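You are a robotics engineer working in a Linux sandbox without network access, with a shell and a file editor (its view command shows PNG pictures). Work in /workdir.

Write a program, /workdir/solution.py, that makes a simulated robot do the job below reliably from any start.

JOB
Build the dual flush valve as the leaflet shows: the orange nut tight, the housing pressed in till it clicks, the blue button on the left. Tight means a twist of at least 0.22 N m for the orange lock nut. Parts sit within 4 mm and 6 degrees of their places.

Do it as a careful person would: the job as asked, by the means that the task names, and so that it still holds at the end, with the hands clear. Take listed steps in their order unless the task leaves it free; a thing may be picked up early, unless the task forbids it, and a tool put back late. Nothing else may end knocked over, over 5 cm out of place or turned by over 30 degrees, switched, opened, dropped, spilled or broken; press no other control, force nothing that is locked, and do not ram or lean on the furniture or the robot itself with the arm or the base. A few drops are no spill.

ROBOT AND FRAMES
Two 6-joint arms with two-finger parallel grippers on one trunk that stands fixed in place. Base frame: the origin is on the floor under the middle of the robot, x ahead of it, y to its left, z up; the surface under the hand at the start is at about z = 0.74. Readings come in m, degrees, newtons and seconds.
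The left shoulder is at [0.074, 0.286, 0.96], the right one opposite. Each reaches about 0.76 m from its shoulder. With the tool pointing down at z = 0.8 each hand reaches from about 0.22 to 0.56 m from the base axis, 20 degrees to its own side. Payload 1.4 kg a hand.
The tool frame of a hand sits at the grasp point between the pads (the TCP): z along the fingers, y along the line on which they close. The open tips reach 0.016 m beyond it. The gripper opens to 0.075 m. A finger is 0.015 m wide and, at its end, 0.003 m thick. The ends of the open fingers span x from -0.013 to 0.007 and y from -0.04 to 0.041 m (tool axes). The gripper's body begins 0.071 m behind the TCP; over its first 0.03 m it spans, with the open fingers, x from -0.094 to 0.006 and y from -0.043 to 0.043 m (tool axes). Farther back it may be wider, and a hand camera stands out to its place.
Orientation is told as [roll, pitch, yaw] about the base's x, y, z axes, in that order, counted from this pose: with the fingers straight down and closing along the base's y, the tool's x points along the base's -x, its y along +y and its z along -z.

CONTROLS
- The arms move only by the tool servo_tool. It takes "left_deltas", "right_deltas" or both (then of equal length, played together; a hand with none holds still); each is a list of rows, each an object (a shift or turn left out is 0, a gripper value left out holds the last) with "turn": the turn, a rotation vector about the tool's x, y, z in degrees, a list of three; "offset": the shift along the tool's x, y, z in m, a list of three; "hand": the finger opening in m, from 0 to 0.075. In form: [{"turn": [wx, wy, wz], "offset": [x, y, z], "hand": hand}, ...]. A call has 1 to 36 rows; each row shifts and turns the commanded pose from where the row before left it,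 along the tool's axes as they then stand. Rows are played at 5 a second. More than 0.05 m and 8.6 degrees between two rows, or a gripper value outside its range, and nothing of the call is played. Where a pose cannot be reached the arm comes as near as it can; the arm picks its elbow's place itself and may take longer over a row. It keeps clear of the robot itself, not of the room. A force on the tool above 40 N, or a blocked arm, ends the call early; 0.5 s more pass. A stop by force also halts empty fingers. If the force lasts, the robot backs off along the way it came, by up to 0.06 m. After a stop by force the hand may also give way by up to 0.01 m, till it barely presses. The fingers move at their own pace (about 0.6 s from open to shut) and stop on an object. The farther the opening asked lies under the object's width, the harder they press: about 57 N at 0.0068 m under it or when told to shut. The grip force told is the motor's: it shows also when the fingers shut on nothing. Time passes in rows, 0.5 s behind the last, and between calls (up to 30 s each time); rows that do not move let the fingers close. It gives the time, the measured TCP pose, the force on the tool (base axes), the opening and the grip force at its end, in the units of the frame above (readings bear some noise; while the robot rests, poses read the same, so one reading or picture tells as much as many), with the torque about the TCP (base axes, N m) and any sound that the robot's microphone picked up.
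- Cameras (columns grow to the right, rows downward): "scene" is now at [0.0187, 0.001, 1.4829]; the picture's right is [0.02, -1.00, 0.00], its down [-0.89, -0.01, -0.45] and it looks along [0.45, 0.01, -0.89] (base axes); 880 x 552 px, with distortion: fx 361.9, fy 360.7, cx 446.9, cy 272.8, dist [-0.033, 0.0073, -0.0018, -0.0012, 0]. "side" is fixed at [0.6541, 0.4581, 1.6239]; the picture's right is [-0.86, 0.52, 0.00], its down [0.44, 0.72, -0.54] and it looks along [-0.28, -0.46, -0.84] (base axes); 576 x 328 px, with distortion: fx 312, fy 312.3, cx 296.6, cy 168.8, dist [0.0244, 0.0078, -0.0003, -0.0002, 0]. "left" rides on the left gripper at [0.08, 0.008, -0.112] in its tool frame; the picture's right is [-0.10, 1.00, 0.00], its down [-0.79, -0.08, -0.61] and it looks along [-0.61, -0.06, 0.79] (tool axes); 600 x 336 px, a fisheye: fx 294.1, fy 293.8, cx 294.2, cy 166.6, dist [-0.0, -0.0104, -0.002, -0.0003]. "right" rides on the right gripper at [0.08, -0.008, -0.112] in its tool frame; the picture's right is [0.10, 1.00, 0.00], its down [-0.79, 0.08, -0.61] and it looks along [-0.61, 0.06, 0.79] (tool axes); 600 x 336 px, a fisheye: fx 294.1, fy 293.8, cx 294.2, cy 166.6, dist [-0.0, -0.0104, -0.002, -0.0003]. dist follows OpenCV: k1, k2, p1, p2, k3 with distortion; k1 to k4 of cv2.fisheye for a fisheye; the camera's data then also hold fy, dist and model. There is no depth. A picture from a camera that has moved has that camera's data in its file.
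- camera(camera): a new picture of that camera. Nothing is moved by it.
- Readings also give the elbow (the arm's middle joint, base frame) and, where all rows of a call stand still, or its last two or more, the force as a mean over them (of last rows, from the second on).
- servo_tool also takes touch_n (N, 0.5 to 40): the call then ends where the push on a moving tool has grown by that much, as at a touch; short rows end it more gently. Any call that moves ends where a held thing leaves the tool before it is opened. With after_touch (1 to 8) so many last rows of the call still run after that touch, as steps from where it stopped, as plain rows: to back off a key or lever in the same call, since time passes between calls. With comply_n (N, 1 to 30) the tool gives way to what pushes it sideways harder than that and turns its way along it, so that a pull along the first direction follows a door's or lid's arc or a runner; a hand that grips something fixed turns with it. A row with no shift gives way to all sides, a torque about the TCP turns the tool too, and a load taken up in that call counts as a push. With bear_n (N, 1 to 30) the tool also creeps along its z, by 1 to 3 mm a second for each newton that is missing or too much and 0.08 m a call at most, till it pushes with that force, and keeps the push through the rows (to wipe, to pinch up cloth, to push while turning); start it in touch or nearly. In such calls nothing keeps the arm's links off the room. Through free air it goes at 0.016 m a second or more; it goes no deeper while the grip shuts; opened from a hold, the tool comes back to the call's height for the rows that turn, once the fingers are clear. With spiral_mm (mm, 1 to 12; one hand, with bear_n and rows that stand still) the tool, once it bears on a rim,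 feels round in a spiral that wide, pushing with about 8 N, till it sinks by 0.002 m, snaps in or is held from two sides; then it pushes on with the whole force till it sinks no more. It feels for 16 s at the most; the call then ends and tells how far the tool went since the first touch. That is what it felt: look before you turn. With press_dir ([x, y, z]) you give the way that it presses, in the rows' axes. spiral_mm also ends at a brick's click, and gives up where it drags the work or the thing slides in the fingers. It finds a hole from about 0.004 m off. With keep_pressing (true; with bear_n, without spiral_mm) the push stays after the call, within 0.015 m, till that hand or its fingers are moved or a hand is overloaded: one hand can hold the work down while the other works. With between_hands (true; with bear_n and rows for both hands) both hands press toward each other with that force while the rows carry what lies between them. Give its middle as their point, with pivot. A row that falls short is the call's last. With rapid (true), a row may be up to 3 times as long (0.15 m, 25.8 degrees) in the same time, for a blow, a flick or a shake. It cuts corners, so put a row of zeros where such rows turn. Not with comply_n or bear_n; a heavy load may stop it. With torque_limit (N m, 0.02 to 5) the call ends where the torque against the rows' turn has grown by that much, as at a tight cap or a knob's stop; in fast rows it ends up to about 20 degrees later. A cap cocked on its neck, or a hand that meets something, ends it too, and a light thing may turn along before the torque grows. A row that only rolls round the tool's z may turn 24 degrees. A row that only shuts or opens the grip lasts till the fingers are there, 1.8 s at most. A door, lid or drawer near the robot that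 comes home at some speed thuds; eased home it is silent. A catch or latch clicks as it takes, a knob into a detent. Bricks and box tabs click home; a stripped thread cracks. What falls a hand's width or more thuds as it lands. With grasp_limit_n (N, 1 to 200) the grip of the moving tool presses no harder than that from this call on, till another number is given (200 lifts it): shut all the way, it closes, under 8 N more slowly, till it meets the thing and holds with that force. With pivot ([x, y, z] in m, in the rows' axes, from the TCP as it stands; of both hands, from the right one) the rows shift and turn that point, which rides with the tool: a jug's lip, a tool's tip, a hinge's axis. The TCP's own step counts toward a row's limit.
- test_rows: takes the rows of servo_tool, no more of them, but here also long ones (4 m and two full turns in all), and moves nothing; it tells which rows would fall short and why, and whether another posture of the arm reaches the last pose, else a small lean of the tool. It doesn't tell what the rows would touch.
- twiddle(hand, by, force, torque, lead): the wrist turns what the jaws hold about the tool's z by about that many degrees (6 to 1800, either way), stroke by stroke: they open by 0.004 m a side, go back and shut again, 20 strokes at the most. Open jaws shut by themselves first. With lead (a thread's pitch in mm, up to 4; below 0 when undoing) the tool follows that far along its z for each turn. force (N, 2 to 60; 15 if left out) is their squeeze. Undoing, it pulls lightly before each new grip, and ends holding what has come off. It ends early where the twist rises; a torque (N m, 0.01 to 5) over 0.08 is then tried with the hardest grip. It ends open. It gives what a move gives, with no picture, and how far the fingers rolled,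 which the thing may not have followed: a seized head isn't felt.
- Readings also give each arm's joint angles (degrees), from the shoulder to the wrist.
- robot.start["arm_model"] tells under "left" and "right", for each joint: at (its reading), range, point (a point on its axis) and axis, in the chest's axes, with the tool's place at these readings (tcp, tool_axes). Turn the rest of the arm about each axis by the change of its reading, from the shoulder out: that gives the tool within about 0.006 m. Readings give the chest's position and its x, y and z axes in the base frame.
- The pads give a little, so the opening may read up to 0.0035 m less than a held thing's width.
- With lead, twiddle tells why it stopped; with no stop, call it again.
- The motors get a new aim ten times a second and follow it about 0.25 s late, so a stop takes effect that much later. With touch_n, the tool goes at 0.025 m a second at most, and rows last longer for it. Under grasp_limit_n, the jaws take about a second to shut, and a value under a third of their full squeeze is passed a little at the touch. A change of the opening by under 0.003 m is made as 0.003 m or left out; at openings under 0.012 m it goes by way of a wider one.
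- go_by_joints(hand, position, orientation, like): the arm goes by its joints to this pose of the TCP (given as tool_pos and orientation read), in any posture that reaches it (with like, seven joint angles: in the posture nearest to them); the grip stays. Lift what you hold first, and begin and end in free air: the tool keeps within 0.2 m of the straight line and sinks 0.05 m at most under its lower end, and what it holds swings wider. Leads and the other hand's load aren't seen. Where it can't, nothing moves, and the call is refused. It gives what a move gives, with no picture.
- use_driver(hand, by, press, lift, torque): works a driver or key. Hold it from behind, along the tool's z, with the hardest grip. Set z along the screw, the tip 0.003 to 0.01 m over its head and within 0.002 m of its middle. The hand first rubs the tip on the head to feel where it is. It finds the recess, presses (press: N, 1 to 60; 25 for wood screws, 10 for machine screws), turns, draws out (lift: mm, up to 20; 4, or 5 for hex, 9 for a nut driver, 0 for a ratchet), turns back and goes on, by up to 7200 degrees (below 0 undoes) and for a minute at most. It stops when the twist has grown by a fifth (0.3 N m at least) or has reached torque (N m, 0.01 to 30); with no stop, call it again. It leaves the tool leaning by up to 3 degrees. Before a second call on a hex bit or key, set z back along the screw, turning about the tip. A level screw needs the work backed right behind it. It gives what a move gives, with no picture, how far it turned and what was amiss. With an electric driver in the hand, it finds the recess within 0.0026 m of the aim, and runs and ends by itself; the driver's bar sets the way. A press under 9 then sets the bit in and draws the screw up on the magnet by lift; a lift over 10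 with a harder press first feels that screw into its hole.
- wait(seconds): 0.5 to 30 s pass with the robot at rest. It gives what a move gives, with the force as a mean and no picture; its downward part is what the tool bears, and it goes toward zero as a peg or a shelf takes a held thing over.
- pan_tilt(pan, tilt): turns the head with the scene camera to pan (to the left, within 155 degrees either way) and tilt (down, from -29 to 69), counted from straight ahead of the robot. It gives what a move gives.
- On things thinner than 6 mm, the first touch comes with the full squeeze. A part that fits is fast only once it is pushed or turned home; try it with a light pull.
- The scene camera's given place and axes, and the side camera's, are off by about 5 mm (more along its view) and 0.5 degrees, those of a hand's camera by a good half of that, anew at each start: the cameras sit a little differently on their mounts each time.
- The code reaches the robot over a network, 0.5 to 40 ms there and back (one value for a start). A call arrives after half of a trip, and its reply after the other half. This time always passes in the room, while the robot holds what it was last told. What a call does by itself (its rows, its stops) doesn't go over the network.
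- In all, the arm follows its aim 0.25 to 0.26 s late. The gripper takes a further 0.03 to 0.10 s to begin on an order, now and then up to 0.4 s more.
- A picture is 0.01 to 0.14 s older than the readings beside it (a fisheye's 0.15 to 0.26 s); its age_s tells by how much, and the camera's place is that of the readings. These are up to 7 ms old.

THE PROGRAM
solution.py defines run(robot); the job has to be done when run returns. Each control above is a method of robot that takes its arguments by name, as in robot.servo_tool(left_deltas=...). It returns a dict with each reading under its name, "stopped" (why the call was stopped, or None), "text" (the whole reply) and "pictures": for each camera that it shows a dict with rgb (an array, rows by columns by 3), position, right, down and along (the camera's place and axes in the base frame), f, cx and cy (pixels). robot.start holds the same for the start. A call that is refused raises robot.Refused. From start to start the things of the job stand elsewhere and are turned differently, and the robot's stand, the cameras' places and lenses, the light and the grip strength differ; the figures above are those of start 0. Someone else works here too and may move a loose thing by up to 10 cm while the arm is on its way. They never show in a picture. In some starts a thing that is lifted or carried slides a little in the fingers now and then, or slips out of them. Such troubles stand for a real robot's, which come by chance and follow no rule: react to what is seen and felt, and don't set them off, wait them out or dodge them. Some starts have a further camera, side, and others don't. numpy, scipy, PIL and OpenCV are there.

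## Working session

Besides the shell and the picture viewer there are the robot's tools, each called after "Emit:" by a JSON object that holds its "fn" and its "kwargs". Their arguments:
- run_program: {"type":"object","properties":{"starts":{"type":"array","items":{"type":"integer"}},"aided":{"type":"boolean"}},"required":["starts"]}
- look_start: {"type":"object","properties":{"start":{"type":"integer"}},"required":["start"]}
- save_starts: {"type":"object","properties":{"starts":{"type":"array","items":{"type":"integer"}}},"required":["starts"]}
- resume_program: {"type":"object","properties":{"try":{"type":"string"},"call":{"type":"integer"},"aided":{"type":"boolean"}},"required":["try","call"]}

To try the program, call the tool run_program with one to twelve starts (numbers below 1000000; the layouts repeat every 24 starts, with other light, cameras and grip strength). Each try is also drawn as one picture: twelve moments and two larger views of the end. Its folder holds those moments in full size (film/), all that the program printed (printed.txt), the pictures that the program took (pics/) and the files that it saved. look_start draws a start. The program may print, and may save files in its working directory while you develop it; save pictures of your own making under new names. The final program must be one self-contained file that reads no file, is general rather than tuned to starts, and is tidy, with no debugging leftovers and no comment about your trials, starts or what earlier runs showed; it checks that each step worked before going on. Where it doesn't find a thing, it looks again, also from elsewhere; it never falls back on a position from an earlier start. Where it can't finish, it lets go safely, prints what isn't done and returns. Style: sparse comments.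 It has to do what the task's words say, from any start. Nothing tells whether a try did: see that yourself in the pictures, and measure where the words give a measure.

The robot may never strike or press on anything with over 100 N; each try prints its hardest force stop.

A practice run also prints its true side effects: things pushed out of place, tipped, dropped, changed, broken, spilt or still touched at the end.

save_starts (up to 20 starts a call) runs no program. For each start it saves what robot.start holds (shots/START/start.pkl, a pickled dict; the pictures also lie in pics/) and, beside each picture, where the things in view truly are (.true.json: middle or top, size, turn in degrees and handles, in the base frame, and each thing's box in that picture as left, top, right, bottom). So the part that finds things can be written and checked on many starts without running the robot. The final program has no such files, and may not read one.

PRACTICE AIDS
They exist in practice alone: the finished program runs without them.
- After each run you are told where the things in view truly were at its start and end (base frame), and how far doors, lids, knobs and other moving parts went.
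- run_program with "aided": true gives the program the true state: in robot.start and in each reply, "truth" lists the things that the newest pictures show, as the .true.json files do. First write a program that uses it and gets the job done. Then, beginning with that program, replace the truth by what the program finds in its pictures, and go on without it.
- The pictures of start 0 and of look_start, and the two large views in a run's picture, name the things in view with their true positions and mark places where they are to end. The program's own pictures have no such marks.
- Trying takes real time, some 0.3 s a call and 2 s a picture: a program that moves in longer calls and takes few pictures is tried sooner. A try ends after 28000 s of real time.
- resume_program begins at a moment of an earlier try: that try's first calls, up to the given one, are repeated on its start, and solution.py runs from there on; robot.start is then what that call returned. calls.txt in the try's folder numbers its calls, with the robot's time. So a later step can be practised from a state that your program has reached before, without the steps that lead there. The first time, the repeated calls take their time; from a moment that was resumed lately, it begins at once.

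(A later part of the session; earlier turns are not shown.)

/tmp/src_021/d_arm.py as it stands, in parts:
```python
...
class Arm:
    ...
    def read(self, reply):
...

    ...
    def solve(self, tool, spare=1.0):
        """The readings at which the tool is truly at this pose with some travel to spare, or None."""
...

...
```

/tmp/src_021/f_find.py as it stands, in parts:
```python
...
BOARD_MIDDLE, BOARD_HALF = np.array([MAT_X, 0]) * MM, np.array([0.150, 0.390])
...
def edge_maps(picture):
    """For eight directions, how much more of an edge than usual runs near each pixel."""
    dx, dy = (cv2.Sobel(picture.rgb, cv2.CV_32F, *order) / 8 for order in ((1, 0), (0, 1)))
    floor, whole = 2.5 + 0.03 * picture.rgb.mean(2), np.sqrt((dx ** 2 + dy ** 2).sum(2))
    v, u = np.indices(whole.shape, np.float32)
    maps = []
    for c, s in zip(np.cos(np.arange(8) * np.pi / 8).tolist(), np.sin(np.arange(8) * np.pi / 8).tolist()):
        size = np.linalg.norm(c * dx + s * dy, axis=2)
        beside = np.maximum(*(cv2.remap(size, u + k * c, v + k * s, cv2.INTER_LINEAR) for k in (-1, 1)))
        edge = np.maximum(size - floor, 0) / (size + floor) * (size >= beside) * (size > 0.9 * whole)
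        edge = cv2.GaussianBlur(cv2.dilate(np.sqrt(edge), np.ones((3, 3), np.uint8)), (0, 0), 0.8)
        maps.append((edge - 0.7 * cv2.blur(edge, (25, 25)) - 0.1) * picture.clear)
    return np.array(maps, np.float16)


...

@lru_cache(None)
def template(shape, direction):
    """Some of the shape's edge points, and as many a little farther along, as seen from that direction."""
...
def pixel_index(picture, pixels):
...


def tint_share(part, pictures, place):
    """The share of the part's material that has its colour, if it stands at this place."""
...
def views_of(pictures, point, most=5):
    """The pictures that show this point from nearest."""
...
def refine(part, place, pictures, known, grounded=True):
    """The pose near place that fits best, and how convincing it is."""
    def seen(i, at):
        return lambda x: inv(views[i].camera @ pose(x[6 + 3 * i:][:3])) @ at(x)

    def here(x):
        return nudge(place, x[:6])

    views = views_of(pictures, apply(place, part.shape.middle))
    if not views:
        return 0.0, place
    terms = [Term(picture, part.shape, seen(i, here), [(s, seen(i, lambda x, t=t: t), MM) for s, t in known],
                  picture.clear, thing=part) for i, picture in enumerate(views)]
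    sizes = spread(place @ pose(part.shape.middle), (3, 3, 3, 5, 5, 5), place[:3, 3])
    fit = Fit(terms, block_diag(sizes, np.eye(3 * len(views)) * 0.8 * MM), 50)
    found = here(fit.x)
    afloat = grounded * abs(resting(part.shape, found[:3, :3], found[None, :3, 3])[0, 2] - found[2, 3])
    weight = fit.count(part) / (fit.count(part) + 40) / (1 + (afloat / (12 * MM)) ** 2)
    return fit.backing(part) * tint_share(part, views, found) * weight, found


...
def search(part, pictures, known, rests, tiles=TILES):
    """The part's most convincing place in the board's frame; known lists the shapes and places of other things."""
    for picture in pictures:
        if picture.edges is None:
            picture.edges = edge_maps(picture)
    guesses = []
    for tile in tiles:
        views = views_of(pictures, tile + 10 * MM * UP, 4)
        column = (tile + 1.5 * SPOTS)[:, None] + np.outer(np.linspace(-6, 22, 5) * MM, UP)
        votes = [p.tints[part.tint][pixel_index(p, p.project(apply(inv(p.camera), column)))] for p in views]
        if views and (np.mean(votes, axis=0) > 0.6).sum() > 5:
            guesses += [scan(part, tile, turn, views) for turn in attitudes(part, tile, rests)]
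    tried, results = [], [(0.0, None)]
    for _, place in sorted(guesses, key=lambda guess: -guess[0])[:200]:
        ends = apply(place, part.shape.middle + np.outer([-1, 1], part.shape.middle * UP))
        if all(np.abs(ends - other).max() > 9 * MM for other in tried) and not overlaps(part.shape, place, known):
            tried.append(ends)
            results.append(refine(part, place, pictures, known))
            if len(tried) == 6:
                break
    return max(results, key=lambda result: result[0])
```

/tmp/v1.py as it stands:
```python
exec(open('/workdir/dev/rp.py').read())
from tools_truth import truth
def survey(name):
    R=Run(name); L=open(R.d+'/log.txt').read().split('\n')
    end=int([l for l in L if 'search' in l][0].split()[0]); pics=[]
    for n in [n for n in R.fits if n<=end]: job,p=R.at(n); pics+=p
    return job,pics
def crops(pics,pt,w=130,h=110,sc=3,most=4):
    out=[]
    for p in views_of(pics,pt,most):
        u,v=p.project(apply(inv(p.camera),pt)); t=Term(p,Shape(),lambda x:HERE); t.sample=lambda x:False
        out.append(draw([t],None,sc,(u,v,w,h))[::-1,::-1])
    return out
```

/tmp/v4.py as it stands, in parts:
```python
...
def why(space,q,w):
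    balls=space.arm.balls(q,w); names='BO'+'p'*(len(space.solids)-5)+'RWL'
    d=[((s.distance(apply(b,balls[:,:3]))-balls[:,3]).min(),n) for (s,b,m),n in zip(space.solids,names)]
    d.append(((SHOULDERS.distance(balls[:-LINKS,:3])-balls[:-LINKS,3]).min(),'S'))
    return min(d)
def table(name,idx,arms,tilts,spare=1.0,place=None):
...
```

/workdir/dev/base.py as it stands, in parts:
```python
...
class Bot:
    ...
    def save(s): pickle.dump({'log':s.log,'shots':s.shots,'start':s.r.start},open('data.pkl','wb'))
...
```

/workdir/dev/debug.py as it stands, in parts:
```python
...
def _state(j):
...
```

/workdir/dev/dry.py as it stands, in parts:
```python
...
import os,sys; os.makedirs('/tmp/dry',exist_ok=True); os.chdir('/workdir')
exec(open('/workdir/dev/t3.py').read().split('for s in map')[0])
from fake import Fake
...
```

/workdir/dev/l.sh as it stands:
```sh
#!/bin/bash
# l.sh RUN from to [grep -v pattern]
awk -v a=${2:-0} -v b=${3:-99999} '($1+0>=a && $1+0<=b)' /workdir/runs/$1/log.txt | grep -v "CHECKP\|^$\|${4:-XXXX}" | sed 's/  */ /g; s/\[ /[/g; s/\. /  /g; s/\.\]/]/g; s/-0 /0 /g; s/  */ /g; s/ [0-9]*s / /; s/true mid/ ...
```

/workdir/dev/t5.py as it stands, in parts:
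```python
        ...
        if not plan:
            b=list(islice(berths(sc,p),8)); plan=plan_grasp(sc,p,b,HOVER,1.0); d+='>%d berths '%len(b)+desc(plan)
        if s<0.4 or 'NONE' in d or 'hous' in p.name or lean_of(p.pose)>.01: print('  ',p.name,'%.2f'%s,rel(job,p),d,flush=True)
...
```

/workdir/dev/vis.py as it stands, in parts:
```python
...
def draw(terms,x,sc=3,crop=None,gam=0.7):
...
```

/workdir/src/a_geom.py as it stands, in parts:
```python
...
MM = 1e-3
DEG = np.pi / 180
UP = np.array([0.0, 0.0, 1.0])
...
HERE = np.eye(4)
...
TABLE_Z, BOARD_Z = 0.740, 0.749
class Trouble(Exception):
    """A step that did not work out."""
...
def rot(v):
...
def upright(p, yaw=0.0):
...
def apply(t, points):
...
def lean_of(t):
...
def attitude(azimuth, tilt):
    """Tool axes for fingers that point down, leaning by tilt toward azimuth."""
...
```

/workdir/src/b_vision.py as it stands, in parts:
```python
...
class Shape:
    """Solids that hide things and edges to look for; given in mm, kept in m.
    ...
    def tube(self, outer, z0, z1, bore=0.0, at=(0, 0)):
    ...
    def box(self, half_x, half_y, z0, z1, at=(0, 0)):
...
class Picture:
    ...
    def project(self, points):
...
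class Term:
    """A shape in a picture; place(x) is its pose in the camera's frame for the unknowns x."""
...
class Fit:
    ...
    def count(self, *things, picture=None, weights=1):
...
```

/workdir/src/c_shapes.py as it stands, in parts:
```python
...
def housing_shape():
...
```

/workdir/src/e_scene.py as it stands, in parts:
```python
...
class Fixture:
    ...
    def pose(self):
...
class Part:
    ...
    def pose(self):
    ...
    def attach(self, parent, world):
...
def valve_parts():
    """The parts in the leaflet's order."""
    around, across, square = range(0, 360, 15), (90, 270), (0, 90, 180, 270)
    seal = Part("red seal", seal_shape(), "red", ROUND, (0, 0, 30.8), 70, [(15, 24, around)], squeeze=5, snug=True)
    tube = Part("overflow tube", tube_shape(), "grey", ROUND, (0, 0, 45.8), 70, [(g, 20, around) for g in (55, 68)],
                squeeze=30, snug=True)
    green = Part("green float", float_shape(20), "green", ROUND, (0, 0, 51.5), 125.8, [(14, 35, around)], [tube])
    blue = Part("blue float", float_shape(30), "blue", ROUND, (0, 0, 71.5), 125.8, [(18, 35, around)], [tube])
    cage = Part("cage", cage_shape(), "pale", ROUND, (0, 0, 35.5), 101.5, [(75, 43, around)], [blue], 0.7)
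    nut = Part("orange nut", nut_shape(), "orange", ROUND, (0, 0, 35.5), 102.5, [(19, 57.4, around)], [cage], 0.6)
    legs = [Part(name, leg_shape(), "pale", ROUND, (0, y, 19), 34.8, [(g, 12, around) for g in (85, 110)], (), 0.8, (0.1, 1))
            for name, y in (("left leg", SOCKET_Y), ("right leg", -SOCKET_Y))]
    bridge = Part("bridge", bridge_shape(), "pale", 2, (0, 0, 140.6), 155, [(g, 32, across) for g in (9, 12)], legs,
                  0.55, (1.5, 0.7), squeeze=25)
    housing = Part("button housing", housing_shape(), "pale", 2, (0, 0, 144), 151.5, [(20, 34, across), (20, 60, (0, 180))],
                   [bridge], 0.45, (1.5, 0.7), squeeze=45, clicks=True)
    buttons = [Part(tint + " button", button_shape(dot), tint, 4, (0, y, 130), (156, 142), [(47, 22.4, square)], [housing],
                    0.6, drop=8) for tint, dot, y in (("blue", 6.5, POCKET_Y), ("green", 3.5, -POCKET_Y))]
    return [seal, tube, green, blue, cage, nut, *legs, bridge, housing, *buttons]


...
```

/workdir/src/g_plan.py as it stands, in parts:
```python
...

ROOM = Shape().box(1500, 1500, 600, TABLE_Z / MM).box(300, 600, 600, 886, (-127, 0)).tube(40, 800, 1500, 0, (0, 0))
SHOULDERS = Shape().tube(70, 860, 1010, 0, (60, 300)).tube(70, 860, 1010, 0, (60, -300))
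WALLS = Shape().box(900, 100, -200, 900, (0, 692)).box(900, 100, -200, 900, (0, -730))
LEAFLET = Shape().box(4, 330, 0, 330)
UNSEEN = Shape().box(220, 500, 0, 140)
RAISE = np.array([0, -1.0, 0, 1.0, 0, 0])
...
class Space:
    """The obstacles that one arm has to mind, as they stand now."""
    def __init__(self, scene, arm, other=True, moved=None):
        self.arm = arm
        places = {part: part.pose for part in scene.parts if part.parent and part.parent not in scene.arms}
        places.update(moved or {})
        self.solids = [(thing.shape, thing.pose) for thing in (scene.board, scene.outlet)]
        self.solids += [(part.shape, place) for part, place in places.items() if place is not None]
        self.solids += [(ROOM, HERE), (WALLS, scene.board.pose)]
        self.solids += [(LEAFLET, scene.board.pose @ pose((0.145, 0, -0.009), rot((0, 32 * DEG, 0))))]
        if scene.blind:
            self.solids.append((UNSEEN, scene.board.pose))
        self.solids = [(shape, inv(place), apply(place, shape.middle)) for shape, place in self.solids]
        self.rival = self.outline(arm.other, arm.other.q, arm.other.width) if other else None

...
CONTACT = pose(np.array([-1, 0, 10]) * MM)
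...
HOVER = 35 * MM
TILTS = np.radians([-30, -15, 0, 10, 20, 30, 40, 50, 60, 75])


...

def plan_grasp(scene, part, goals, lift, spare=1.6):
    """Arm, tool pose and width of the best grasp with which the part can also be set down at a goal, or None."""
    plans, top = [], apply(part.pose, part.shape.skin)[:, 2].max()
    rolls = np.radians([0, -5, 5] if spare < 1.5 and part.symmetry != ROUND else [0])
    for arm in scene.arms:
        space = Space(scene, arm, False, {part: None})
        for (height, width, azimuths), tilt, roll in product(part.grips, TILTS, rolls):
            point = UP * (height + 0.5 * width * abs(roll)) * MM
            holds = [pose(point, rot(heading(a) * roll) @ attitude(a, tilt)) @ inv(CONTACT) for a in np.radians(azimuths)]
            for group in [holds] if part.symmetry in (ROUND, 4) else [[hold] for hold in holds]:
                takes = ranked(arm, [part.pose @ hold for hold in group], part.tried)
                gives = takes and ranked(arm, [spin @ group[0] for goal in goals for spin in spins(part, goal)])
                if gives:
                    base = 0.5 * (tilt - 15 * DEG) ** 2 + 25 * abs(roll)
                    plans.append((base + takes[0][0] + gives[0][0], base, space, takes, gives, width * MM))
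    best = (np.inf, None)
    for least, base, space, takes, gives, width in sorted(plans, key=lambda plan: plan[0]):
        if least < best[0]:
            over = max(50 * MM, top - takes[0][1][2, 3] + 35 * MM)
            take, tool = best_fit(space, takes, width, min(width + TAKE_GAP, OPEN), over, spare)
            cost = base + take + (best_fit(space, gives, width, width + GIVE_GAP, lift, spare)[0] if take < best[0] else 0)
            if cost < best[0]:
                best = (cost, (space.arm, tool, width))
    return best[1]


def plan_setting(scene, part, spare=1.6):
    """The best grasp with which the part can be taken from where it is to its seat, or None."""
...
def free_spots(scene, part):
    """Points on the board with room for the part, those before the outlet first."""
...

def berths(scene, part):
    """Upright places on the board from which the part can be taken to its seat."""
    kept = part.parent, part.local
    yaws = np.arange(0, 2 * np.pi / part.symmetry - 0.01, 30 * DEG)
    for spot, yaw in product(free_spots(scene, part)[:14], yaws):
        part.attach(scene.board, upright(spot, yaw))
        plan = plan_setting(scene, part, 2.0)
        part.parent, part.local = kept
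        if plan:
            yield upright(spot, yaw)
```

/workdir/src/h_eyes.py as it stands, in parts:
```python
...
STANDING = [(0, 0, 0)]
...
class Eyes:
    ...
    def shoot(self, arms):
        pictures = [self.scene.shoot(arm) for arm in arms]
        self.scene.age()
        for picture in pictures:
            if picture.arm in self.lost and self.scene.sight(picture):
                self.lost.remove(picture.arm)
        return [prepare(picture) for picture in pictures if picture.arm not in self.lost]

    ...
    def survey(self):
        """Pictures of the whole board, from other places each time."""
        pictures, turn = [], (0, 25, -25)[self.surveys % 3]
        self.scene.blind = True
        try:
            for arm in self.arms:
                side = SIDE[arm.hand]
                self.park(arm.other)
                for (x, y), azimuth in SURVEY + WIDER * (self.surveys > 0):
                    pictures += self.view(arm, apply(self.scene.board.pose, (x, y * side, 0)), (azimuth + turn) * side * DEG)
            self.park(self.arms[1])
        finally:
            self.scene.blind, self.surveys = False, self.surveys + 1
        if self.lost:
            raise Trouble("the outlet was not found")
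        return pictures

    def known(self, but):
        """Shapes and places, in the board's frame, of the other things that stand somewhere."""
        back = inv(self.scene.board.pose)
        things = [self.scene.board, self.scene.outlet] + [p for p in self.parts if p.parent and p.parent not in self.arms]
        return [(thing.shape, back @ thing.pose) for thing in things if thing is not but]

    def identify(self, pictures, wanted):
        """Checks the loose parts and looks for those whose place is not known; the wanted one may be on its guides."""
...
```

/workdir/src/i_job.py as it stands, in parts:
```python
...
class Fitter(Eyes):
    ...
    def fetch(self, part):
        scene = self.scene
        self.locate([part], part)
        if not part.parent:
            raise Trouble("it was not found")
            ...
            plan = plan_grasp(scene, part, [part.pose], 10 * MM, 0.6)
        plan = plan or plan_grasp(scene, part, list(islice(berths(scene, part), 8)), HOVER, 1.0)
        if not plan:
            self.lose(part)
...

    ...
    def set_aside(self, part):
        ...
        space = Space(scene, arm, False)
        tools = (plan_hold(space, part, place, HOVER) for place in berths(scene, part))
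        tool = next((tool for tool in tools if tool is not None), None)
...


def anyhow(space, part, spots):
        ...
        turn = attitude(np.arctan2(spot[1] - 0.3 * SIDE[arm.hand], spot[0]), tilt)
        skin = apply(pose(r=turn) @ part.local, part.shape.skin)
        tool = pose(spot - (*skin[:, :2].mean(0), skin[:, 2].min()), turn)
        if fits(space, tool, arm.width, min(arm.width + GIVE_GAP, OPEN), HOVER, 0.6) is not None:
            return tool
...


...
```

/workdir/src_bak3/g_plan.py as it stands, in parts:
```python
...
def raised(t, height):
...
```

```bash
cd /workdir; python - <<'EOF'
def edit(p,*pairs):
    s=open(p).read()
    for a,b in zip(pairs[::2],pairs[1::2]):
        assert s.count(a)==1,(a,s.count(a))
        s=s.replace(a,b)
    open(p,'w').write(s)
open('/workdir/dev/ed.py','w').write('''def edit(p,*pairs):
    p='/workdir/'+p; s=open(p).read()
    for a,b in zip(pairs[::2],pairs[1::2]):
        assert s.count(a)==1,(a,s.count(a))
        s=s.replace(a,b)
    open(p,'w').write(s)
''')
edit('src/g_plan.py',
'''TILTS = np.radians([-30, -15, 0, 10, 20, 30, 40, 50, 60, 75])
''','''TILTS, ODD_TILTS = [-30, -15, 0, 10, 20, 30, 40, 50, 60, 75], [-90, -75, -60, -45, 90]
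''',
'def plan_grasp(scene, part, goals, lift, spare=1.6):','def plan_grasp(scene, part, goals, lift, spare, tilts=TILTS):',
'product(part.grips, TILTS, rolls)','product(part.grips, np.radians(tilts), rolls)',
'''def berths(scene, part):
    """Upright places on the board from which the part can be taken to its seat."""
    kept = part.parent, part.local
    yaws = np.arange(0, 2 * np.pi / part.symmetry - 0.01, 30 * DEG)
    for spot, yaw in product(free_spots(scene, part)[:14], yaws):
        part.attach(scene.board, upright(spot, yaw))
        plan = plan_setting(scene, part, 2.0)
        part.parent, part.local = kept
        if plan:
            yield upright(spot, yaw)
''','''def berths(scene, part, most):
    """Places on the board from which the part can be taken to its seat: upright, and lying if it has fallen."""
    def handy(place):
        kept = part.parent, part.local
        part.attach(scene.board, place)
        plan = plan_setting(scene, part, 2.0)
        part.parent, part.local = kept
        return plan

    standing = [rot(UP * yaw) for yaw in np.arange(0, 2 * np.pi / part.symmetry - 0.01, 30 * DEG)]
    lying = [rot(UP * yaw) @ rot((0, 90 * DEG, 0)) for yaw in np.radians([0, 45, -45, 90, -90, 135, -135, 180])]
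    for turns in (standing, lying * (lean_of(part.pose) > 60 * DEG)):
        spots = free_spots(scene, part)[:14]
        yield from islice(filter(handy, (laid(part.shape.skin, turn, spot) for spot, turn in product(spots, turns))), most)


def laid(points, turn, spot):
    """The pose with this turn at which the points rest on a spot."""
    points = points @ turn.T
    return pose(spot - (*points[:, :2].mean(0), points[:, 2].min()), turn)
''')
edit('src/i_job.py',
'plan_grasp(scene, part, list(islice(berths(scene, part), 8)), HOVER, 1.0)','plan_grasp(scene, part, list(berths(scene, part, 10)), HOVER, 1.0, TILTS + ODD_TILTS)',
'for place in berths(scene, part))','for place in berths(scene, part, 30))',
'''        skin = apply(pose(r=turn) @ part.local, part.shape.skin)
        tool = pose(spot - (*skin[:, :2].mean(0), skin[:, 2].min()), turn)
''','''        tool = laid(apply(part.local, part.shape.skin), turn, spot)
''')
edit('src/f_find.py',
'''@lru_cache(None)
def template(''','''def mask_board(picture):
    """Leaves out the board's own edges, which could pass for a part's."""
    corners = np.array([(1, 1), (-1, 1), (-1, -1), (1, -1), (1, 1)]) * BOARD_HALF + BOARD_MIDDLE
    rim = np.vstack([np.linspace(a, b, 1500) for a, b in zip(corners, corners[1:])])
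    points = np.vstack([np.c_[rim, np.full(len(rim), z)] for z in np.linspace(TABLE_Z - BOARD_Z, 0, 4)])
    marks = np.zeros_like(picture.clear)
    marks[pixel_index(picture, picture.project(apply(inv(picture.camera), points)))] = 1
    picture.inner = picture.clear * (1 - cv2.dilate(marks, np.ones((7, 7), np.uint8)))
    picture.edges = edge_maps(picture)


@lru_cache(None)
def template(''',
'''    for picture in pictures:
        if picture.edges is None:
            picture.edges = edge_maps(picture)
''','',
'''- 0.1) * picture.clear)''','''- 0.1) * picture.inner)''',
'''                  picture.clear, thing=part)''','''                  picture.inner, thing=part)''')
edit('src/h_eyes.py',
'''            raise Trouble("the outlet was not found")
        return pictures
''','''            raise Trouble("the outlet was not found")
        return [mask_board(picture) for picture in pictures]
''')
edit('src/f_find.py','''    picture.edges = edge_maps(picture)


@lru''','''    picture.edges = edge_maps(picture)
    return picture


@lru''')
EOF
grep -n "edges\b" src/b_vision.py | head; grep -n "def project" -A14 src/b_vision.py; grep -n "def backing" -B2 -A14 src/b_vision.py; grep -n "def sample" -A32 src/b_vision.py
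```

```text
16:    """Solids that hide things and edges to look for; given in mm, kept in m.
23:        self.tubes, self.hulls, self.walls, self.edges, self.fillets = [], [], [], [], []
57:        """A box with all its edges."""
64:        """The outline of a box with rounded edges."""
100:        self.edges.append(np.hstack([points * MM] + [np.broadcast_to(v, points.shape) for v in (along, out, hint)]))
104:        rows = list(self.edges)
160:        self.arm = self.width = self.mount = self.camera = self.clear = self.edges = self.tints = None
253:def nearest_edges(spot, strength, width):
264:    """Finds the unknowns that lay the terms' edges on those of their pictures.
290:        """How well the pictures show these things' edges where they were laid, from 0 to 1."""
167:    def project(self, points):
168-        k = self.dist
169-        r = np.maximum(np.hypot(points[..., 0], points[..., 1]), 1e-9)
170-        if self.fisheye:
171-            a = np.arctan2(r, points[..., 2])
172-            b = np.minimum(a * a, 2.5)
173-            flat = points[..., :2] * (a * (1 + b * (k[0] + b * (k[1] + b * (k[2] + b * k[3])))) / r)[..., None]
174-        else:
175-            x, y = (points[..., i] / np.maximum(points[..., 2], 1e-3) for i in (0, 1))
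176-            b = np.minimum(x * x + y * y, 3.0)
177-            g = 1 + b * (k[0] + b * (k[1] + b * k[4]))
178-            flat = np.stack([x * g + 2 * k[2] * x * y + k[3] * (b + 2 * x * x),
179-                             y * g + 2 * k[3] * x * y + k[2] * (b + 2 * y * y)], -1)
180-        return flat * self.focal + self.centre
181-
287-        return (np.array(self.counts) * weights)[chosen].sum()
288-
289:    def backing(self, *things, picture=None):
290-        """How well the pictures show these things' edges where they were laid, from 0 to 1."""
291-        return self.count(*things, picture=picture, weights=self.supports) / max(self.count(*things, picture=picture), 1)
292-
293-    def _round(self, reach, widths, tries):
294-        x = self.basis @ self.z
295-        self.counts = [term.sample(x) for term in self.terms]
296-        live = [term for term, n in zip(self.terms, self.counts) if n]
297-        if not live:
298-            return
299-        slopes = np.vstack([term.slopes(x, self.basis) for term in live])
300-        weight = np.concatenate([np.full(len(term.pixels), term.weight) for term in live]) / self.NOISE ** 2
301-        if reach is None:
302-            reach = int(np.clip(2.5 * np.percentile(np.linalg.norm(slopes, axis=1), 85) + 3, 4, 45))
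303-        spot, strength = (np.vstack(part) for part in zip(*(term.peaks(reach) for term in live)))
218:    def sample(self, x):
219-        t = self.place(x)
220-        eye = inv(t)[:3, 3]
221-        rows = self.shape.outline(eye)
222-        rows = rows[~self.shape.hides(eye, rows[:, :3], -0.25 * MM)]
223-        pixels, keep = self.in_view(rows[:, :3], x)
224-        rows, pixels = rows[keep], pixels[keep]
225-        along, out = (self.picture.project(apply(t, rows[:, :3] + 1e-4 * rows[:, i:i + 3])) - pixels for i in (3, 6))
226-        normal = unit(along)[:, ::-1] * (1, -1)
227-        normal *= np.where((normal * out).sum(1) < 0, -1, 1)[:, None]
228-        self.points, self.hints, self.pixels, self.normal = rows[:, :3], rows[:, 9:], pixels, normal
229-        return len(rows)
230-
231-    def slopes(self, x, basis):
232-        """How far each sample moves along its normal for each column of basis, in pixels."""
233-        moved = np.array([apply(self.place(x + 0.01 * b), self.points) for b in basis.T])
234-        return ((self.picture.project(moved) - self.pixels) * self.normal).sum(2).T / 0.01
235-
236-    def peaks(self, reach):
237-        """For each half pixel along the normals: where the best edge near it lies, and its strength."""
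238-        s = np.arange(-2 * reach - 2, 2 * reach + 3) / 2
239-        line = self.pixels[:, None] + self.normal[:, None] * s[:, None]
240-        along = (self.normal[:, ::-1] * (1, -1))[:, None]
241-        colour = sum(self.picture.colours(line + along * k) for k in (-1.2, 0, 1.2)) / 3
242-        slope = colour[:, 2:] - colour[:, :-2]
243-        size = np.where(self.hints.any(1)[:, None], np.einsum("nsc,nc->ns", slope, self.hints),
244-                        np.linalg.norm(slope, axis=2))
245-        before, here, after = size[:, :-2], size[:, 1:-1], size[:, 2:]
246-        floor = 3.0 + 0.03 * colour[:, 2:-2].mean(2)
247-        peak = (here >= before) & (here > after) & (here > floor) & self.picture.shows(line[:, 2:-2], self.mask)
248-        spot = s[2:-2] + 0.25 * np.clip((before - after) / np.minimum(before - 2 * here + after, -1e-6), -1, 1)
249-        strength = np.where(peak, (here - floor) / (np.maximum(here, floor) + floor), 0)
250-        return spot, strength
```

```bash
cd /workdir; python - <<'EOF'
exec(open('dev/ed.py').read())
edit('src/b_vision.py','self.camera = self.clear = self.edges','self.camera = self.clear = self.inner = self.edges')
edit('dev/t5.py','pics+=p','pics+=[mask_board(x) for x in p]','b=list(islice(berths(sc,p),8)); plan=plan_grasp(sc,p,b,HOVER,1.0); d+=\'>%d berths \'%len(b)','t1=time.time(); b=list(berths(sc,p,10)); plan=plan_grasp(sc,p,b,HOVER,1.0,TILTS+ODD_TILTS); d+=\'>%d berths %.0fs \'%(len(b),time.time()-t1)')
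edit('dev/t3.py','b=list(islice(berths(sc,p),8)); plan=plan_grasp(sc,p,b,HOVER,1.0)','b=list(berths(sc,p,10)); plan=plan_grasp(sc,p,b,HOVER,1.0,TILTS+ODD_TILTS)')
EOF
sed -i 's/pics+=p$/pics+=[mask_board(x) for x in p]/' /tmp/v1.py; rm /tmp/id_*.pkl
(OMP_NUM_THREADS=1 timeout 560 python dev/t5.py 021_start{0,3,5,7} > /tmp/a.txt 2>&1 &  OMP_NUM_THREADS=1 timeout 560 python dev/t5.py 021_start{11,13,17,18} > /tmp/b.txt 2>&1; wait); cat /tmp/a.txt /tmp/b.txt
```

```text
021_start0 12 22s
   green float 0.44 [133.7 326.3  -0.1  32.4   2.4   0.6] l t29
   right leg 0.39 [  64.6 -300.4    0.     0.     0.     0.1] r t10
   button housing 0.48 [ -74.2 -193.2    0.     0.     0.   112.1] r t10
   blue button 0.37 [  94.7 -125.1    0.     0.     0.    64.7] r t20
   green button 0.39 [ 146.2 -237.6   -9.     0.     0.    37.6] r t20
021_start3 12 23s
   green float 0.29 [-181.3  318.7   -3.3  -16.5   -0.2    0. ] NONE>l t22
   button housing 0.54 [-145.2 -104.8    0.     0.     0.   139.6] l t20
021_start5 11 27s
   bridge 0.36 [ 122.5 -345.7    0.     0.     0.    13. ] NONE>r t50
   button housing 0.51 [-183.3 -227.    -9.     0.     0.   173.9] l t20
021_start7 12 35s
   right leg 0.38 [  64.4 -300.7    0.     0.     0.     0. ] r t40
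   bridge 0.43 [  53.4 -396.5    0.3   -0.2   -8.2   26.5] r t53
   button housing 0.54 [-147.5 -246.3    0.     0.     0.    67.7] l t20
   blue button 0.43 [ 111.1 -105.9    0.     0.     0.    61.9] NONE>r t60
021_start11 12 29s
   overflow tube 0.35 [146.2 298.2  -9.    0.    0.    0.1] l t20
   bridge 0.66 [ -89.7 -288.4    0.     0.     0.   108. ] NONE>r t21
   button housing 0.49 [ -69.5 -183.4    0.     0.     0.    85.8] l t10
021_start13 12 69s
   overflow tube 0.36 [-166.4  298.5    0.     0.     0.     0. ] l t0
   orange nut 0.48 [ 50.3 392.1   0.    0.   17.5   0.1] l t19
Traceback (most recent call last):
  File "/workdir/dev/t5.py", line 19, in <module>
    t1=time.time(); b=list(berths(sc,p,10)); plan=plan_grasp(sc,p,b,HOVER,1.0,TILTS+ODD_TILTS); d+='>%d berths %.0fs '%(len(b),time.time()-t1)+desc(plan)
                      ~~~~^^^^^^^^^^^^^^^^^
  File "/workdir/src/g_plan.py", line 207, in berths
    for turns in (standing, lying * (lean_of(part.pose) > 60 * DEG)):
                            ~~~~~~^~~~~~~~~~~~~~~~~~~~~~~~~~~~~~~~~
TypeError: can't multiply sequence by non-int of type 'numpy.bool'
```

```bash
cd /workdir; python - <<'EOF'
exec(open('dev/ed.py').read())
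edit('src/g_plan.py','for turns in (standing, lying * (lean_of(part.pose) > 60 * DEG)):','for turns in [standing, lying] if lean_of(part.pose) > 60 * DEG else [standing]:',
'.box(300, 600, 600, 886, (-127, 0))','.box(300, 600, 600, 890, (-123, 0))')
EOF
(OMP_NUM_THREADS=1 timeout 560 python dev/t5.py 021_start{3,5,17} > /tmp/a.txt 2>&1 &  OMP_NUM_THREADS=1 timeout 560 python dev/t5.py 021_start{13,18} > /tmp/b.txt 2>&1; wait); cat /tmp/a.txt /tmp/b.txt
```

```text
021_start3 12 20s
   green float 0.29 [-181.3  318.7   -3.3  -16.5   -0.2    0. ] NONE>NONE>10 berths 3s NONE
   button housing 0.54 [-145.2 -104.8    0.     0.     0.   139.6] l t20
021_start5 11 23s
   bridge 0.36 [ 122.5 -345.7    0.     0.     0.    13. ] NONE>r t50
   button housing 0.51 [-183.3 -227.    -9.     0.     0.   173.9] l t20
021_start17 12 60s
   overflow tube 0.41 [-37.  403.3   3.9   2.6  57.2  87.3] NONE>NONE>20 berths 6s l t3
   cage 0.54 [-183.9  161.    -3.4  -13.4   -0.3    0.1] r t29
   button housing 0.58 [-155.4 -202.4    0.     0.     0.   102. ] l t50
   green button 0.34 [ 123.3 -241.7    0.     0.     0.    14.8] r t40
021_start13 12 59s
   overflow tube 0.36 [-166.4  298.5    0.     0.     0.     0. ] l t0
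   orange nut 0.48 [ 50.3 392.1   0.    0.   17.5   0.1] l t19
   button housing 0.34 [145.3 210.4  10.8  56.6   7.4   9.4] NONE>NONE>20 berths 1s NONE
021_start18 12 30s
   right leg 0.38 [  64.4 -300.4    0.     0.     0.     0. ] r t30
   bridge 0.46 [  77.3 -393.9   -1.3    0.4  -19.7   99.7] r t56
   button housing 0.52 [-150.6 -226.7    0.     0.     0.    72. ] l t10
```

```bash
cd /workdir; cat > /tmp/v5.py <<'EOF'
exec(open('/tmp/v1.py').read())
job,pics=survey('021_start13'); job.identify(pics,None); pickle.dump(_state(job),open('/tmp/id_021_start13.pkl','wb'))
h=job.parts[9]; sc=job.scene; known=job.known(h)
ims=crops(pics,np.array([.145,.21,.01]),most=3)
for tint in('pale','grey'):
  h.tint=tint
  for ax in (1,-1):
    turn=rot(UP*(-104+90)*DEG); turn=rot(turn[:,1]*ax*28*DEG)@turn
    place=pose(np.array([-.187,-.193,.005])-turn@h.shape.middle,turn)
    s,f=refine(h,place,pics,known); v=views_of(pics,apply(f,h.shape.middle))
    print(tint,ax,'%.2f'%s,(apply(f,h.shape.middle)/MM).round(1),f[:3,2].round(2),'tint %.2f'%tint_share(h,v,f),len(v))
    if ax==-1 and tint=='pale':
        for p in v:
            t=Term(p,h.shape,lambda x:inv(p.camera)@f); u,w=p.project(apply(inv(p.camera)@f,h.shape.middle)); ims.append(draw([t],None,3,(u,w,130,110))[::-1,::-1])
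  t0=time.time(); s,f=search(h,pics,known,STANDING); print(tint,'search %.2f'%s,(apply(f,h.shape.middle)/MM).round(1),f[:3,2].round(2),time.time()-t0)
while len(ims)%3: ims.append(ims[0]*0)
Image.fromarray(np.vstack([np.hstack(ims[i:i+3]) for i in range(0,len(ims),3)])).save('/workdir/view/a.png')
EOF
python /tmp/v5.py
```

```text
pale 1 0.05 [-189.3 -191.1    5.6] [ 0.32 -0.15  0.94] tint 0.21 5
pale -1 0.19 [-187.3 -192.9    5. ] [-0.42  0.12  0.9 ] tint 0.54 5
pale search 0.25 [ 190.2 -102.4    4.8] [-0.13 -0.08  0.99] 9.296066284179688
grey 1 0.18 [-189.3 -191.1    5.6] [ 0.32 -0.15  0.94] tint 0.68 5
grey -1 0.28 [-187.3 -192.9    5. ] [-0.42  0.12  0.9 ] tint 0.78 5
grey search 0.29 [-187.4 -192.9    5.1] [-0.42  0.12  0.9 ] 14.591800212860107
```

View /workdir/view/a.png

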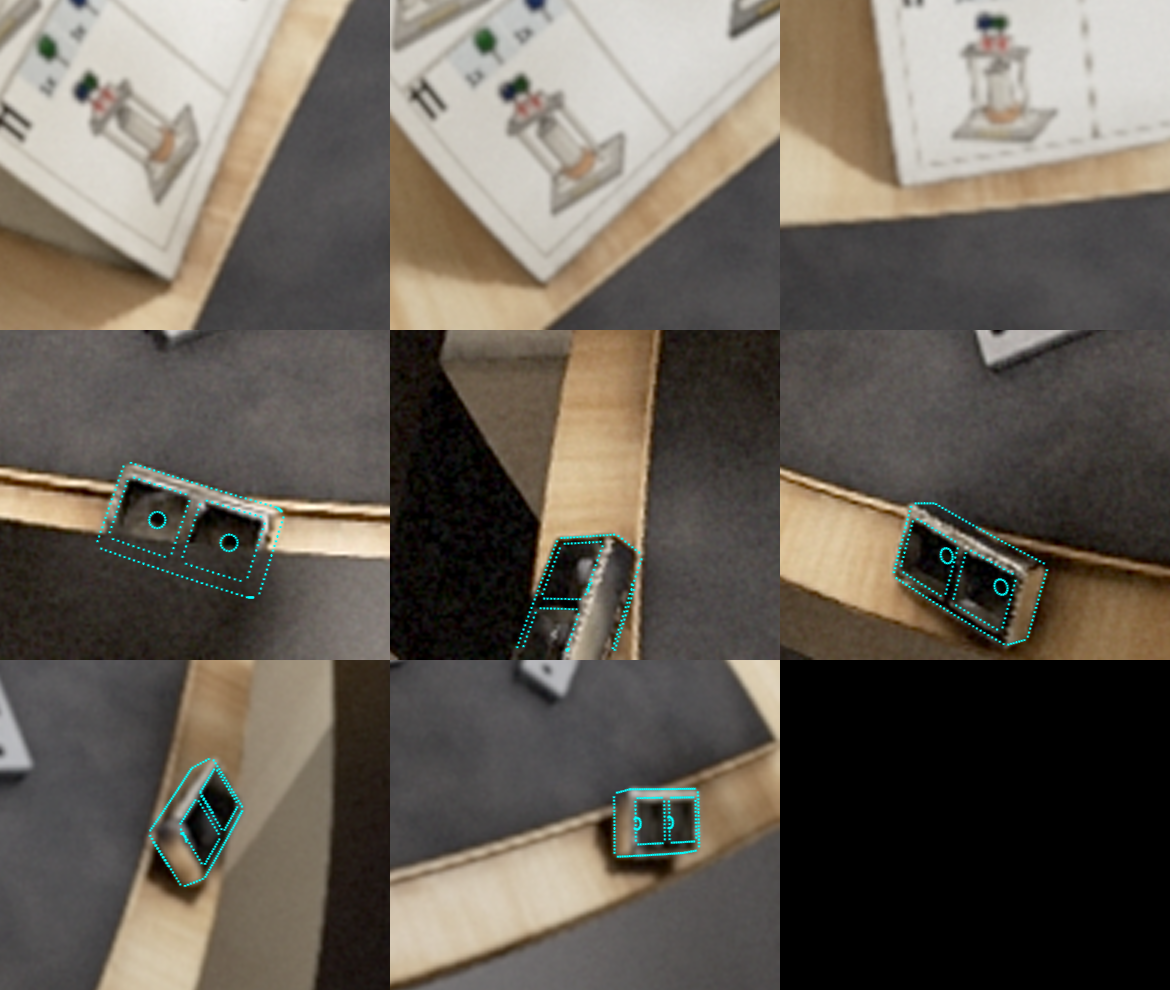

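```bash
cd /workdir; python - <<'EOF'
exec(open('dev/ed.py').read())
edit('src/g_plan.py','''ROOM = Shape().box(1500, 1500, 600, TABLE_Z / MM).box(300, 600, 600, 890, (-123, 0)).tube(40, 800, 1500, 0, (0, 0))
''','''TABLE = Shape().box(1500, 1500, 600, TABLE_Z / MM)
TRUNK = Shape().box(300, 600, 600, 890, (-123, 0)).tube(40, 800, 1500, 0, (0, 0))
''','''LEAFLET = Shape().box(4, 330, 0, 330)
''','''LEAFLET, LEAFLET_FOOT = Shape().box(4, 330, 0, 330), Shape().box(60, 222, -20, 60, (205, 0))
''','[(ROOM, HERE), (WALLS','[(TABLE, HERE), (TRUNK, HERE), (WALLS')
edit('src/h_eyes.py','''        return [(thing.shape, back @ thing.pose) for thing in things if thing is not but]
''','''        return [(thing.shape, back @ thing.pose) for thing in things if thing is not but] + [(TRUNK, back), (LEAFLET_FOOT, HERE)]
''')
edit('src/e_scene.py','housing_shape(), "pale"','housing_shape(), "grey"')
EOF
grep -n "ROOM" src/*.py dev/*.py | head; sed -i "s/len(space.solids)-5)+'RWL'/len(space.solids)-6)+'TRWL'/" /tmp/v4.py; rm /tmp/id_*; (OMP_NUM_THREADS=1 timeout 560 python dev/t5.py 021_start{13,5,0} > /tmp/b.txt 2>&1 &
cat > /tmp/v6.py <<'EOF'
exec(open('/tmp/v4.py').read().split("if __name__")[0])
job=table('021_start3',2,(0,1),(-60,-45,-38,-30,60)); sc=job.scene; part=sc.parts[2]
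b=list(berths(sc,part,10)); print([x[:2,3].round(2) for x in b])
arm=sc.arms[0]; space=Space(sc,arm,False,{part:None})
for g in b[:10]:
    row=''
    for a in range(0,360,15):
        tool=g@pose(UP*14*MM,attitude(a*DEG,-45*DEG))@inv(CONTACT); q=arm.solve(tool,1.0)
        if q is not None: d,n=why(space,q,.042); row+=' %d:%.0f%s%s'%(a,d/MM,n,'' if arm.solve(raised(tool,HOVER),1.0) is not None else '^')
    print(g[:2,3].round(2),row)
EOF
OMP_NUM_THREADS=1 python /tmp/v6.py; wait); cat /tmp/b.txt
```

```text
021_start3 green float [0.23 0.3  0.75] [-0.29 -0.01  0.96]
left grip 14 35
 -60  0:-12p 45:-16T 315:-17T 330:-10T 345:-6B
 -45  0:-12p 45:-12p 60:-5p 75:-5T 285:-7T 300:-6B 315:1B 330:8B 345:2p
 -38  0:-12p 15:-12p 30:-13p 45:-12p 60:-2p 75:-9R 285:-9R 300:-1R 315:0R 330:2R 345:3p
 -30  0:-12p 15:-12p 30:-12p 45:-11p 60:-4R 75:-14R 285:-15R 300:-4R 315:-4R 330:-5R 345:-4R
right grip 14 35
 -60  315:-17T
 -45  315:1B
 -38  315:0R
  60  120:-18R 135:-6R
[array([ 0.28, -0.02]), array([0.28, 0.02]), array([0.28, 0.06]), array([0.28, 0.1 ]), array([0.28, 0.14]), array([ 0.32, -0.18]), array([0.48, 0.14]), array([0.28, 0.18]), array([ 0.32, -0.22]), array([0.48, 0.18])]
[ 0.28 -0.02]  30:-13O 45:-13O 60:-6O 75:-4B 180:-88R 195:-90R 210:-87R 225:-62R
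[0.28 0.02]  15:-13O^ 30:-13p 45:-11p 60:-13p 75:-4B 180:-88R 195:-89R 210:-87R 225:-62R 240:-30R
[0.28 0.06]  15:-13p 30:-13p 45:-13p 60:-10p 75:-4B 180:-88R 195:-88R 210:-87R 225:-62R 240:-30R 255:-4B^
[0.28 0.1 ]  15:-14p 30:-11p 45:-12p 60:-11p 75:-9p 90:-4B 195:-88R 210:-87R 225:-62R 240:-30R 255:-4B 270:-4B^
[0.28 0.14]  0:-13p^ 15:-11p 30:-10p 45:-11p 60:-9p 75:-9p 90:-12p 105:-4B 195:-88R 210:-87R 225:-62R 240:-30R 255:-4B 270:-4B 285:-7O
[ 0.32 -0.18]  45:-10p 60:-36p 180:-67R
[0.48 0.14]  75:-6L 90:-4B 105:-4B 225:-39p 240:-43p 255:-34p^
[0.28 0.18]  0:-12p 15:-10p 30:-10p 45:-8p 60:-18p 75:-36p 90:-33p 105:-16p 195:-88R 210:-87R 225:-62R 240:-30R 255:-4B 270:-4B 285:-4B 300:-12p 315:-14p^ 330:-13p^ 345:-12p^
[ 0.32 -0.22]  180:-67R
[0.48 0.18]  75:-4B 90:-4B 105:-4B 225:-14p 240:-17p 255:-7p
021_start13 12 33s
   overflow tube 0.35 [-166.6  298.3    0.     0.     0.     0. ] l t0
   orange nut 0.48 [ 50.3 392.1   0.    0.   17.5   0.1] l t19
   button housing 0.31 [-182.4 -195.2   -5.3  -23.7    7.   166.1] NONE>NONE>10 berths 1s NONE
021_start5 11 32s
   bridge 0.36 [ 122.5 -345.7    0.     0.     0.    13. ] NONE>r t50
   button housing 0.51 [-183.3 -227.    -9.     0.     0.   173.9] l t20
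021_start0 12 31s
   green float 0.44 [133.7 326.3  -0.1  32.4   2.4   0.6] l t29
   right leg 0.39 [  64.6 -300.4    0.     0.     0.     0.1] r t10
   button housing 0.48 [ -74.3 -193.3    0.     0.     0.   112.1] r t10
   blue button 0.37 [  94.7 -125.1    0.     0.     0.    64.7] r t20
```

```bash
cd /workdir; sed -i 's/\[-90, -75, -60, -45, 90\]/[-90, -75, -60, -45, -38, 90]/' src/g_plan.py; (OMP_NUM_THREADS=1 timeout 560 python dev/t5.py 021_start3 > /tmp/b.txt 2>&1 &
cat > /tmp/v6.py <<'EOF'
exec(open('/tmp/v4.py').read().split("if __name__")[0].replace('d>-.02','d>-.2'))
job=table('021_start13',9,(0,1),(-75,-60,-52,-45,-38,-30,-15,0,10,20,30,40,50,60,75))
EOF
OMP_NUM_THREADS=1 python /tmp/v6.py; wait); cat /tmp/b.txt
```

```text
021_start13 button housing [ 0.23 -0.17  0.74] [-0.41  0.12  0.9 ]
left grip 20 34
   0  90:-60R
  10  90:-62R
  20  90:-59R
  30  90:-55R
  40  90:-51R
  50  90:-50R
  60  90:-45R
left grip 20 60
 -38  0:-144R
 -30  0:-120R 180:-11R
 -15  0:-100R 180:-35R
   0  0:-91R 180:-67R
  10  0:-80R 180:-92R
  20  180:-118R
  30  180:-128R
  40  180:-126R
  50  180:-119R
  60  180:-126R
right grip 20 34
 -75  90:-67R^
 -60  270:-41T^
 -52  270:-28T
 -45  270:-17T
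 -38  270:-23R
 -30  270:-35R
 -15  270:-42R
   0  270:-39R
  10  270:-47R
right grip 20 60
 -75  180:-11T
 -60  0:-197R 180:7B
 -52  0:-188R 180:9B
 -45  0:-191R 180:5R
 -38  0:-168R 180:-2R
 -30  0:-138R 180:-11R
 -15  0:-100R 180:-35R
   0  0:-91R 180:-67R
  10  0:-80R 180:-92R
  20  0:-63R 180:-118R
  30  180:-128R
  40  180:-126R
021_start3 12 30s
   green float 0.30 [-181.3  318.6   -3.3  -16.8   -0.3    0. ] NONE>NONE>10 berths 2s l t25
   button housing 0.54 [-145.2 -104.9    0.     0.     0.   139.4] l t20
```

```bash
cd /workdir; python - <<'EOF'
exec(open('dev/ed.py').read())
edit('src/g_plan.py','def berths(scene, part, most):','def berths(scene, part):',
'''        spots = free_spots(scene, part)[:14]
        yield from islice(filter(handy, (laid(part.shape.skin, turn, spot) for spot, turn in product(spots, turns))), most)
''','''        spots = free_spots(scene, part)[:20]
        yield from islice(filter(handy, (laid(part.shape.skin, turn, spot) for spot, turn in product(spots, turns))), 50)
''')
edit('src/i_job.py','list(berths(scene, part, 10))','list(berths(scene, part))','berths(scene, part, 30))','berths(scene, part))')
EOF
sed -i 's/berths(sc,p,10)/berths(sc,p)/' dev/t5.py dev/t3.py; (OMP_NUM_THREADS=1 timeout 560 python dev/t5.py 021_start{13,3} > /tmp/b.txt 2>&1 &  OMP_NUM_THREADS=1 timeout 560 python dev/t5.py 021_start17 > /tmp/a.txt 2>&1; wait); cat /tmp/a.txt /tmp/b.txt
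```

```text
021_start17 12 71s
   overflow tube 0.41 [-37.  403.3   3.9   2.6  57.2  87.3] NONE>NONE>70 berths 36s l t3
   cage 0.54 [-183.9  161.    -3.4  -13.4   -0.3    0.1] r t29
   button housing 0.59 [-155.4 -202.4    0.     0.     0.   102. ] l t50
   green button 0.34 [ 123.3 -241.7    0.     0.     0.    14.8] r t40
021_start13 12 34s
   overflow tube 0.35 [-166.6  298.3    0.     0.     0.     0. ] l t0
   orange nut 0.48 [ 50.3 392.1   0.    0.   17.5   0.1] l t19
   button housing 0.31 [-182.4 -195.2   -5.3  -23.7    7.   166.1] NONE>NONE>50 berths 5s r t13
021_start3 12 31s
   green float 0.30 [-181.3  318.6   -3.3  -16.8   -0.3    0. ] NONE>NONE>20 berths 4s l t25
   button housing 0.54 [-145.2 -104.9    0.     0.     0.   139.4] l t20
```

```bash
cd /workdir; W=190 dev/l.sh 021_start13 392 412 ; echo ...; W=190 dev/l.sh 021_start13 432 447
```

```text
 393 fingers right 75.0 -> 74.8 0.1
 393 twists [0 0.05 0.02] idle 0.15 level 34.2 outlet yaw 0.3
 393 SWING orange nut right 0.6981 1.7453
 394 g [0.7 0.5 -2.3 -0.3 0.2 0 ] F [-0.8 -3 -2.3]
 395 g [0.6 0.3 -0.3 0.2 -0.2 0 ] F [-7.5 -3.2 1 ]
 396 fit r B92/0.89 O259/0.56 z 3.2 zp 0.3
 396 orange nut 96/0.53/0.53 [0.1 -0.1 34 -0.1 0 -74.9] T [0 0 43] tilt 0 yaw -79.0 err [0.1 -0.1 0.5]
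 397 g [-0.4 1.3 0.5 0.1 -0.1 0.4] F [-7.3 -2.5 1.9]
 397 settle 0 0.7 [-0.4 1.3 0.5 0.1 -0.1 0.4]
 397 STROKE orange nut right 2.0944 
 398 fingers right 0.0 -> 57.5 12.9
 399 g [-2.4 1.9 0.4 0 0 0.7] F [3.1 3 1.2] push 2
 400 g [-2 3.1 0.3 0.1 0.7 0.9] F [-3.7 -7.7 3.7] push 2
 402 fingers right 75.0 -> 75.1 0.0
 402 twists [0 0 -0.02] idle 0.15 level 33.3 outlet yaw 0.1
 402 SWING orange nut right 0.6981 1.7453
 403 g [0.5 -1.4 -3.9 -0.3 0.2 -0.1] F [-0.7 -0.7 -3.7]
 404 REPLY stopped in row 22 (right hand): the force on the tool passed its limit at 40 N (the readings are from after the stop); the commanded pose is now the measured one stops so far: 1, 
 405 RESET right
 405 REPLY None stops so far: 1, the hardest at 40 N
 405 TROUBLE the right arm was held up: stopped in row 22 (right hand): the force on the tool passed its limit at 40 N (the readings are from after the stop); the commanded pose is now the m
 405 RECOVER orange nut 
 406 REPLY None stops so far: 1, the hardest at 40 N
 406 g [-0.2 -0.2 -5 -0.5 0.7 0.1] F [0.5 0.6 -3.6]
 406 TIGHTEN orange nut 
 406 SWEEP orange nut
 406 SWING orange nut right 0.6981 1.7453
 407 REPLY None stops so far: 1, the hardest at 40 N
 408 fit r B123/0.78 O31/0.51 z 1.7 zp 0.0
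 409 REPLY None stops so far: 1, the hardest at 40 N
 409 g [0.2 0.4 -0.6 0.1 0 -0.1] F [0.9 -0.5 3.1]
 410 fit r B91/0.84 O266/0.56 z 2.8 zp 0.3
 410 orange nut 96/0.58/0.58 [0.1 -0.1 33.6 -0.1 0 -74.9] T [0 0 43] tilt 0 yaw 169.0 err [0.1 -0.1 0.1]
 411 REPLY None stops so far: 1, the hardest at 40 N
 411 g [1.6 0.2 0.4 0 -0.4 0.2] F [-6.6 -4.2 1 ]
 411 settle 0 0.8 [1.7 0.2 0.4 0 -0.4 0.2]
 411 STROKE orange nut right 2.0944 
 412 REPLY None stops so far: 1, the hardest at 40 N
 412 fingers right 0.0 -> 57.1 12.2
...
 432 REPLY None stops so far: 1, the hardest at 40 N
 432 g [-2.2 -0.3 0.9 -0.5 0.4 0.8] F [2.3 1.5 -0.7] push 2
 433 REPLY None stops so far: 1, the hardest at 40 N
 433 g [-3.2 1.7 0.4 -0.2 0.8 0.8] F [-3.6 -7.4 3.2] push 2
 434 REPLY None stops so far: 1, the hardest at 40 N
 435 REPLY None stops so far: 1, the hardest at 40 N
 435 fingers right 75.0 -> 75.1 0.0
 435 twists [0 0.01 -0.01] idle 0.14 level 31.6 outlet yaw 0.3
 435 SWING orange nut right 0.6981 1.7453
 436 REPLY None stops so far: 1, the hardest at 40 N
 436 g [-0.1 -1.5 -3.6 -0.6 0.3 -0.1] F [-0.2 -0.9 -2.6]
 437 REPLY None stops so far: 1, the hardest at 40 N
 437 g [-33.5 -36.7 -3.5 -8.1 9.5 -3.8] F [-13.8 -10.9 8.1]
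 438 fit r B125/0.71 O270/0.51 z 4.4 zp 0.5
 438 orange nut 63/0.49/0.45 [0.1 -0.1 31.8 -0.1 0 -74.9] T [0 0 41] tilt 0 yaw -168.0 err [0.1 -0.1 0.3]
 439 REPLY None stops so far: 1, the hardest at 40 N
 439 g [-34.1 -37.6 2.6 -8.2 10 -3.7] F [-12.9 -13.8 12.4]
 440 REPLY None stops so far: 1, the hardest at 40 N
 441 REPLY stopped in row 4 (right hand): the arm was blocked (hand on something outside); the commanded pose is now the measured one stops so far: 2, the hardest at 40 N / stopped in row 4 
 442 RESET right
 442 REPLY None stops so far: 2, the hardest at 40 N
 442 TROUBLE the right arm was held up: stopped in row 4 (right hand): the arm was blocked (hand on something outside); the commanded pose is now the measured one
 442 RECOVER orange nut 
 443 REPLY None stops so far: 2, the hardest at 40 N
 443 g [0.6 -0.1 -1.5 -0.2 0.2 0 ] F [-0.7 -0.4 -4.2]
 443 TIGHTEN orange nut 
 443 SWEEP orange nut
 443 SWING orange nut right 0.6981 1.7453
 444 REPLY None stops so far: 2, the hardest at 40 N
 445 fit r B124/0.87 O28/0.63 z 1.3 zp 0.0
 446 REPLY None stops so far: 2, the hardest at 40 N
 446 g [-0.7 1.5 -2 0 0.3 0.2] F [2.2 -0.8 3.3]
 447 fit r B92/0.88 O257/0.56 z 1.3 zp 0.2
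 447 orange nut 92/0.52/0.52 [0.1 -0.1 31.6 -0.1 0 -74.9] T [0 0 41] tilt 0 yaw -168.0 err [0 -0.1 0.1]
```

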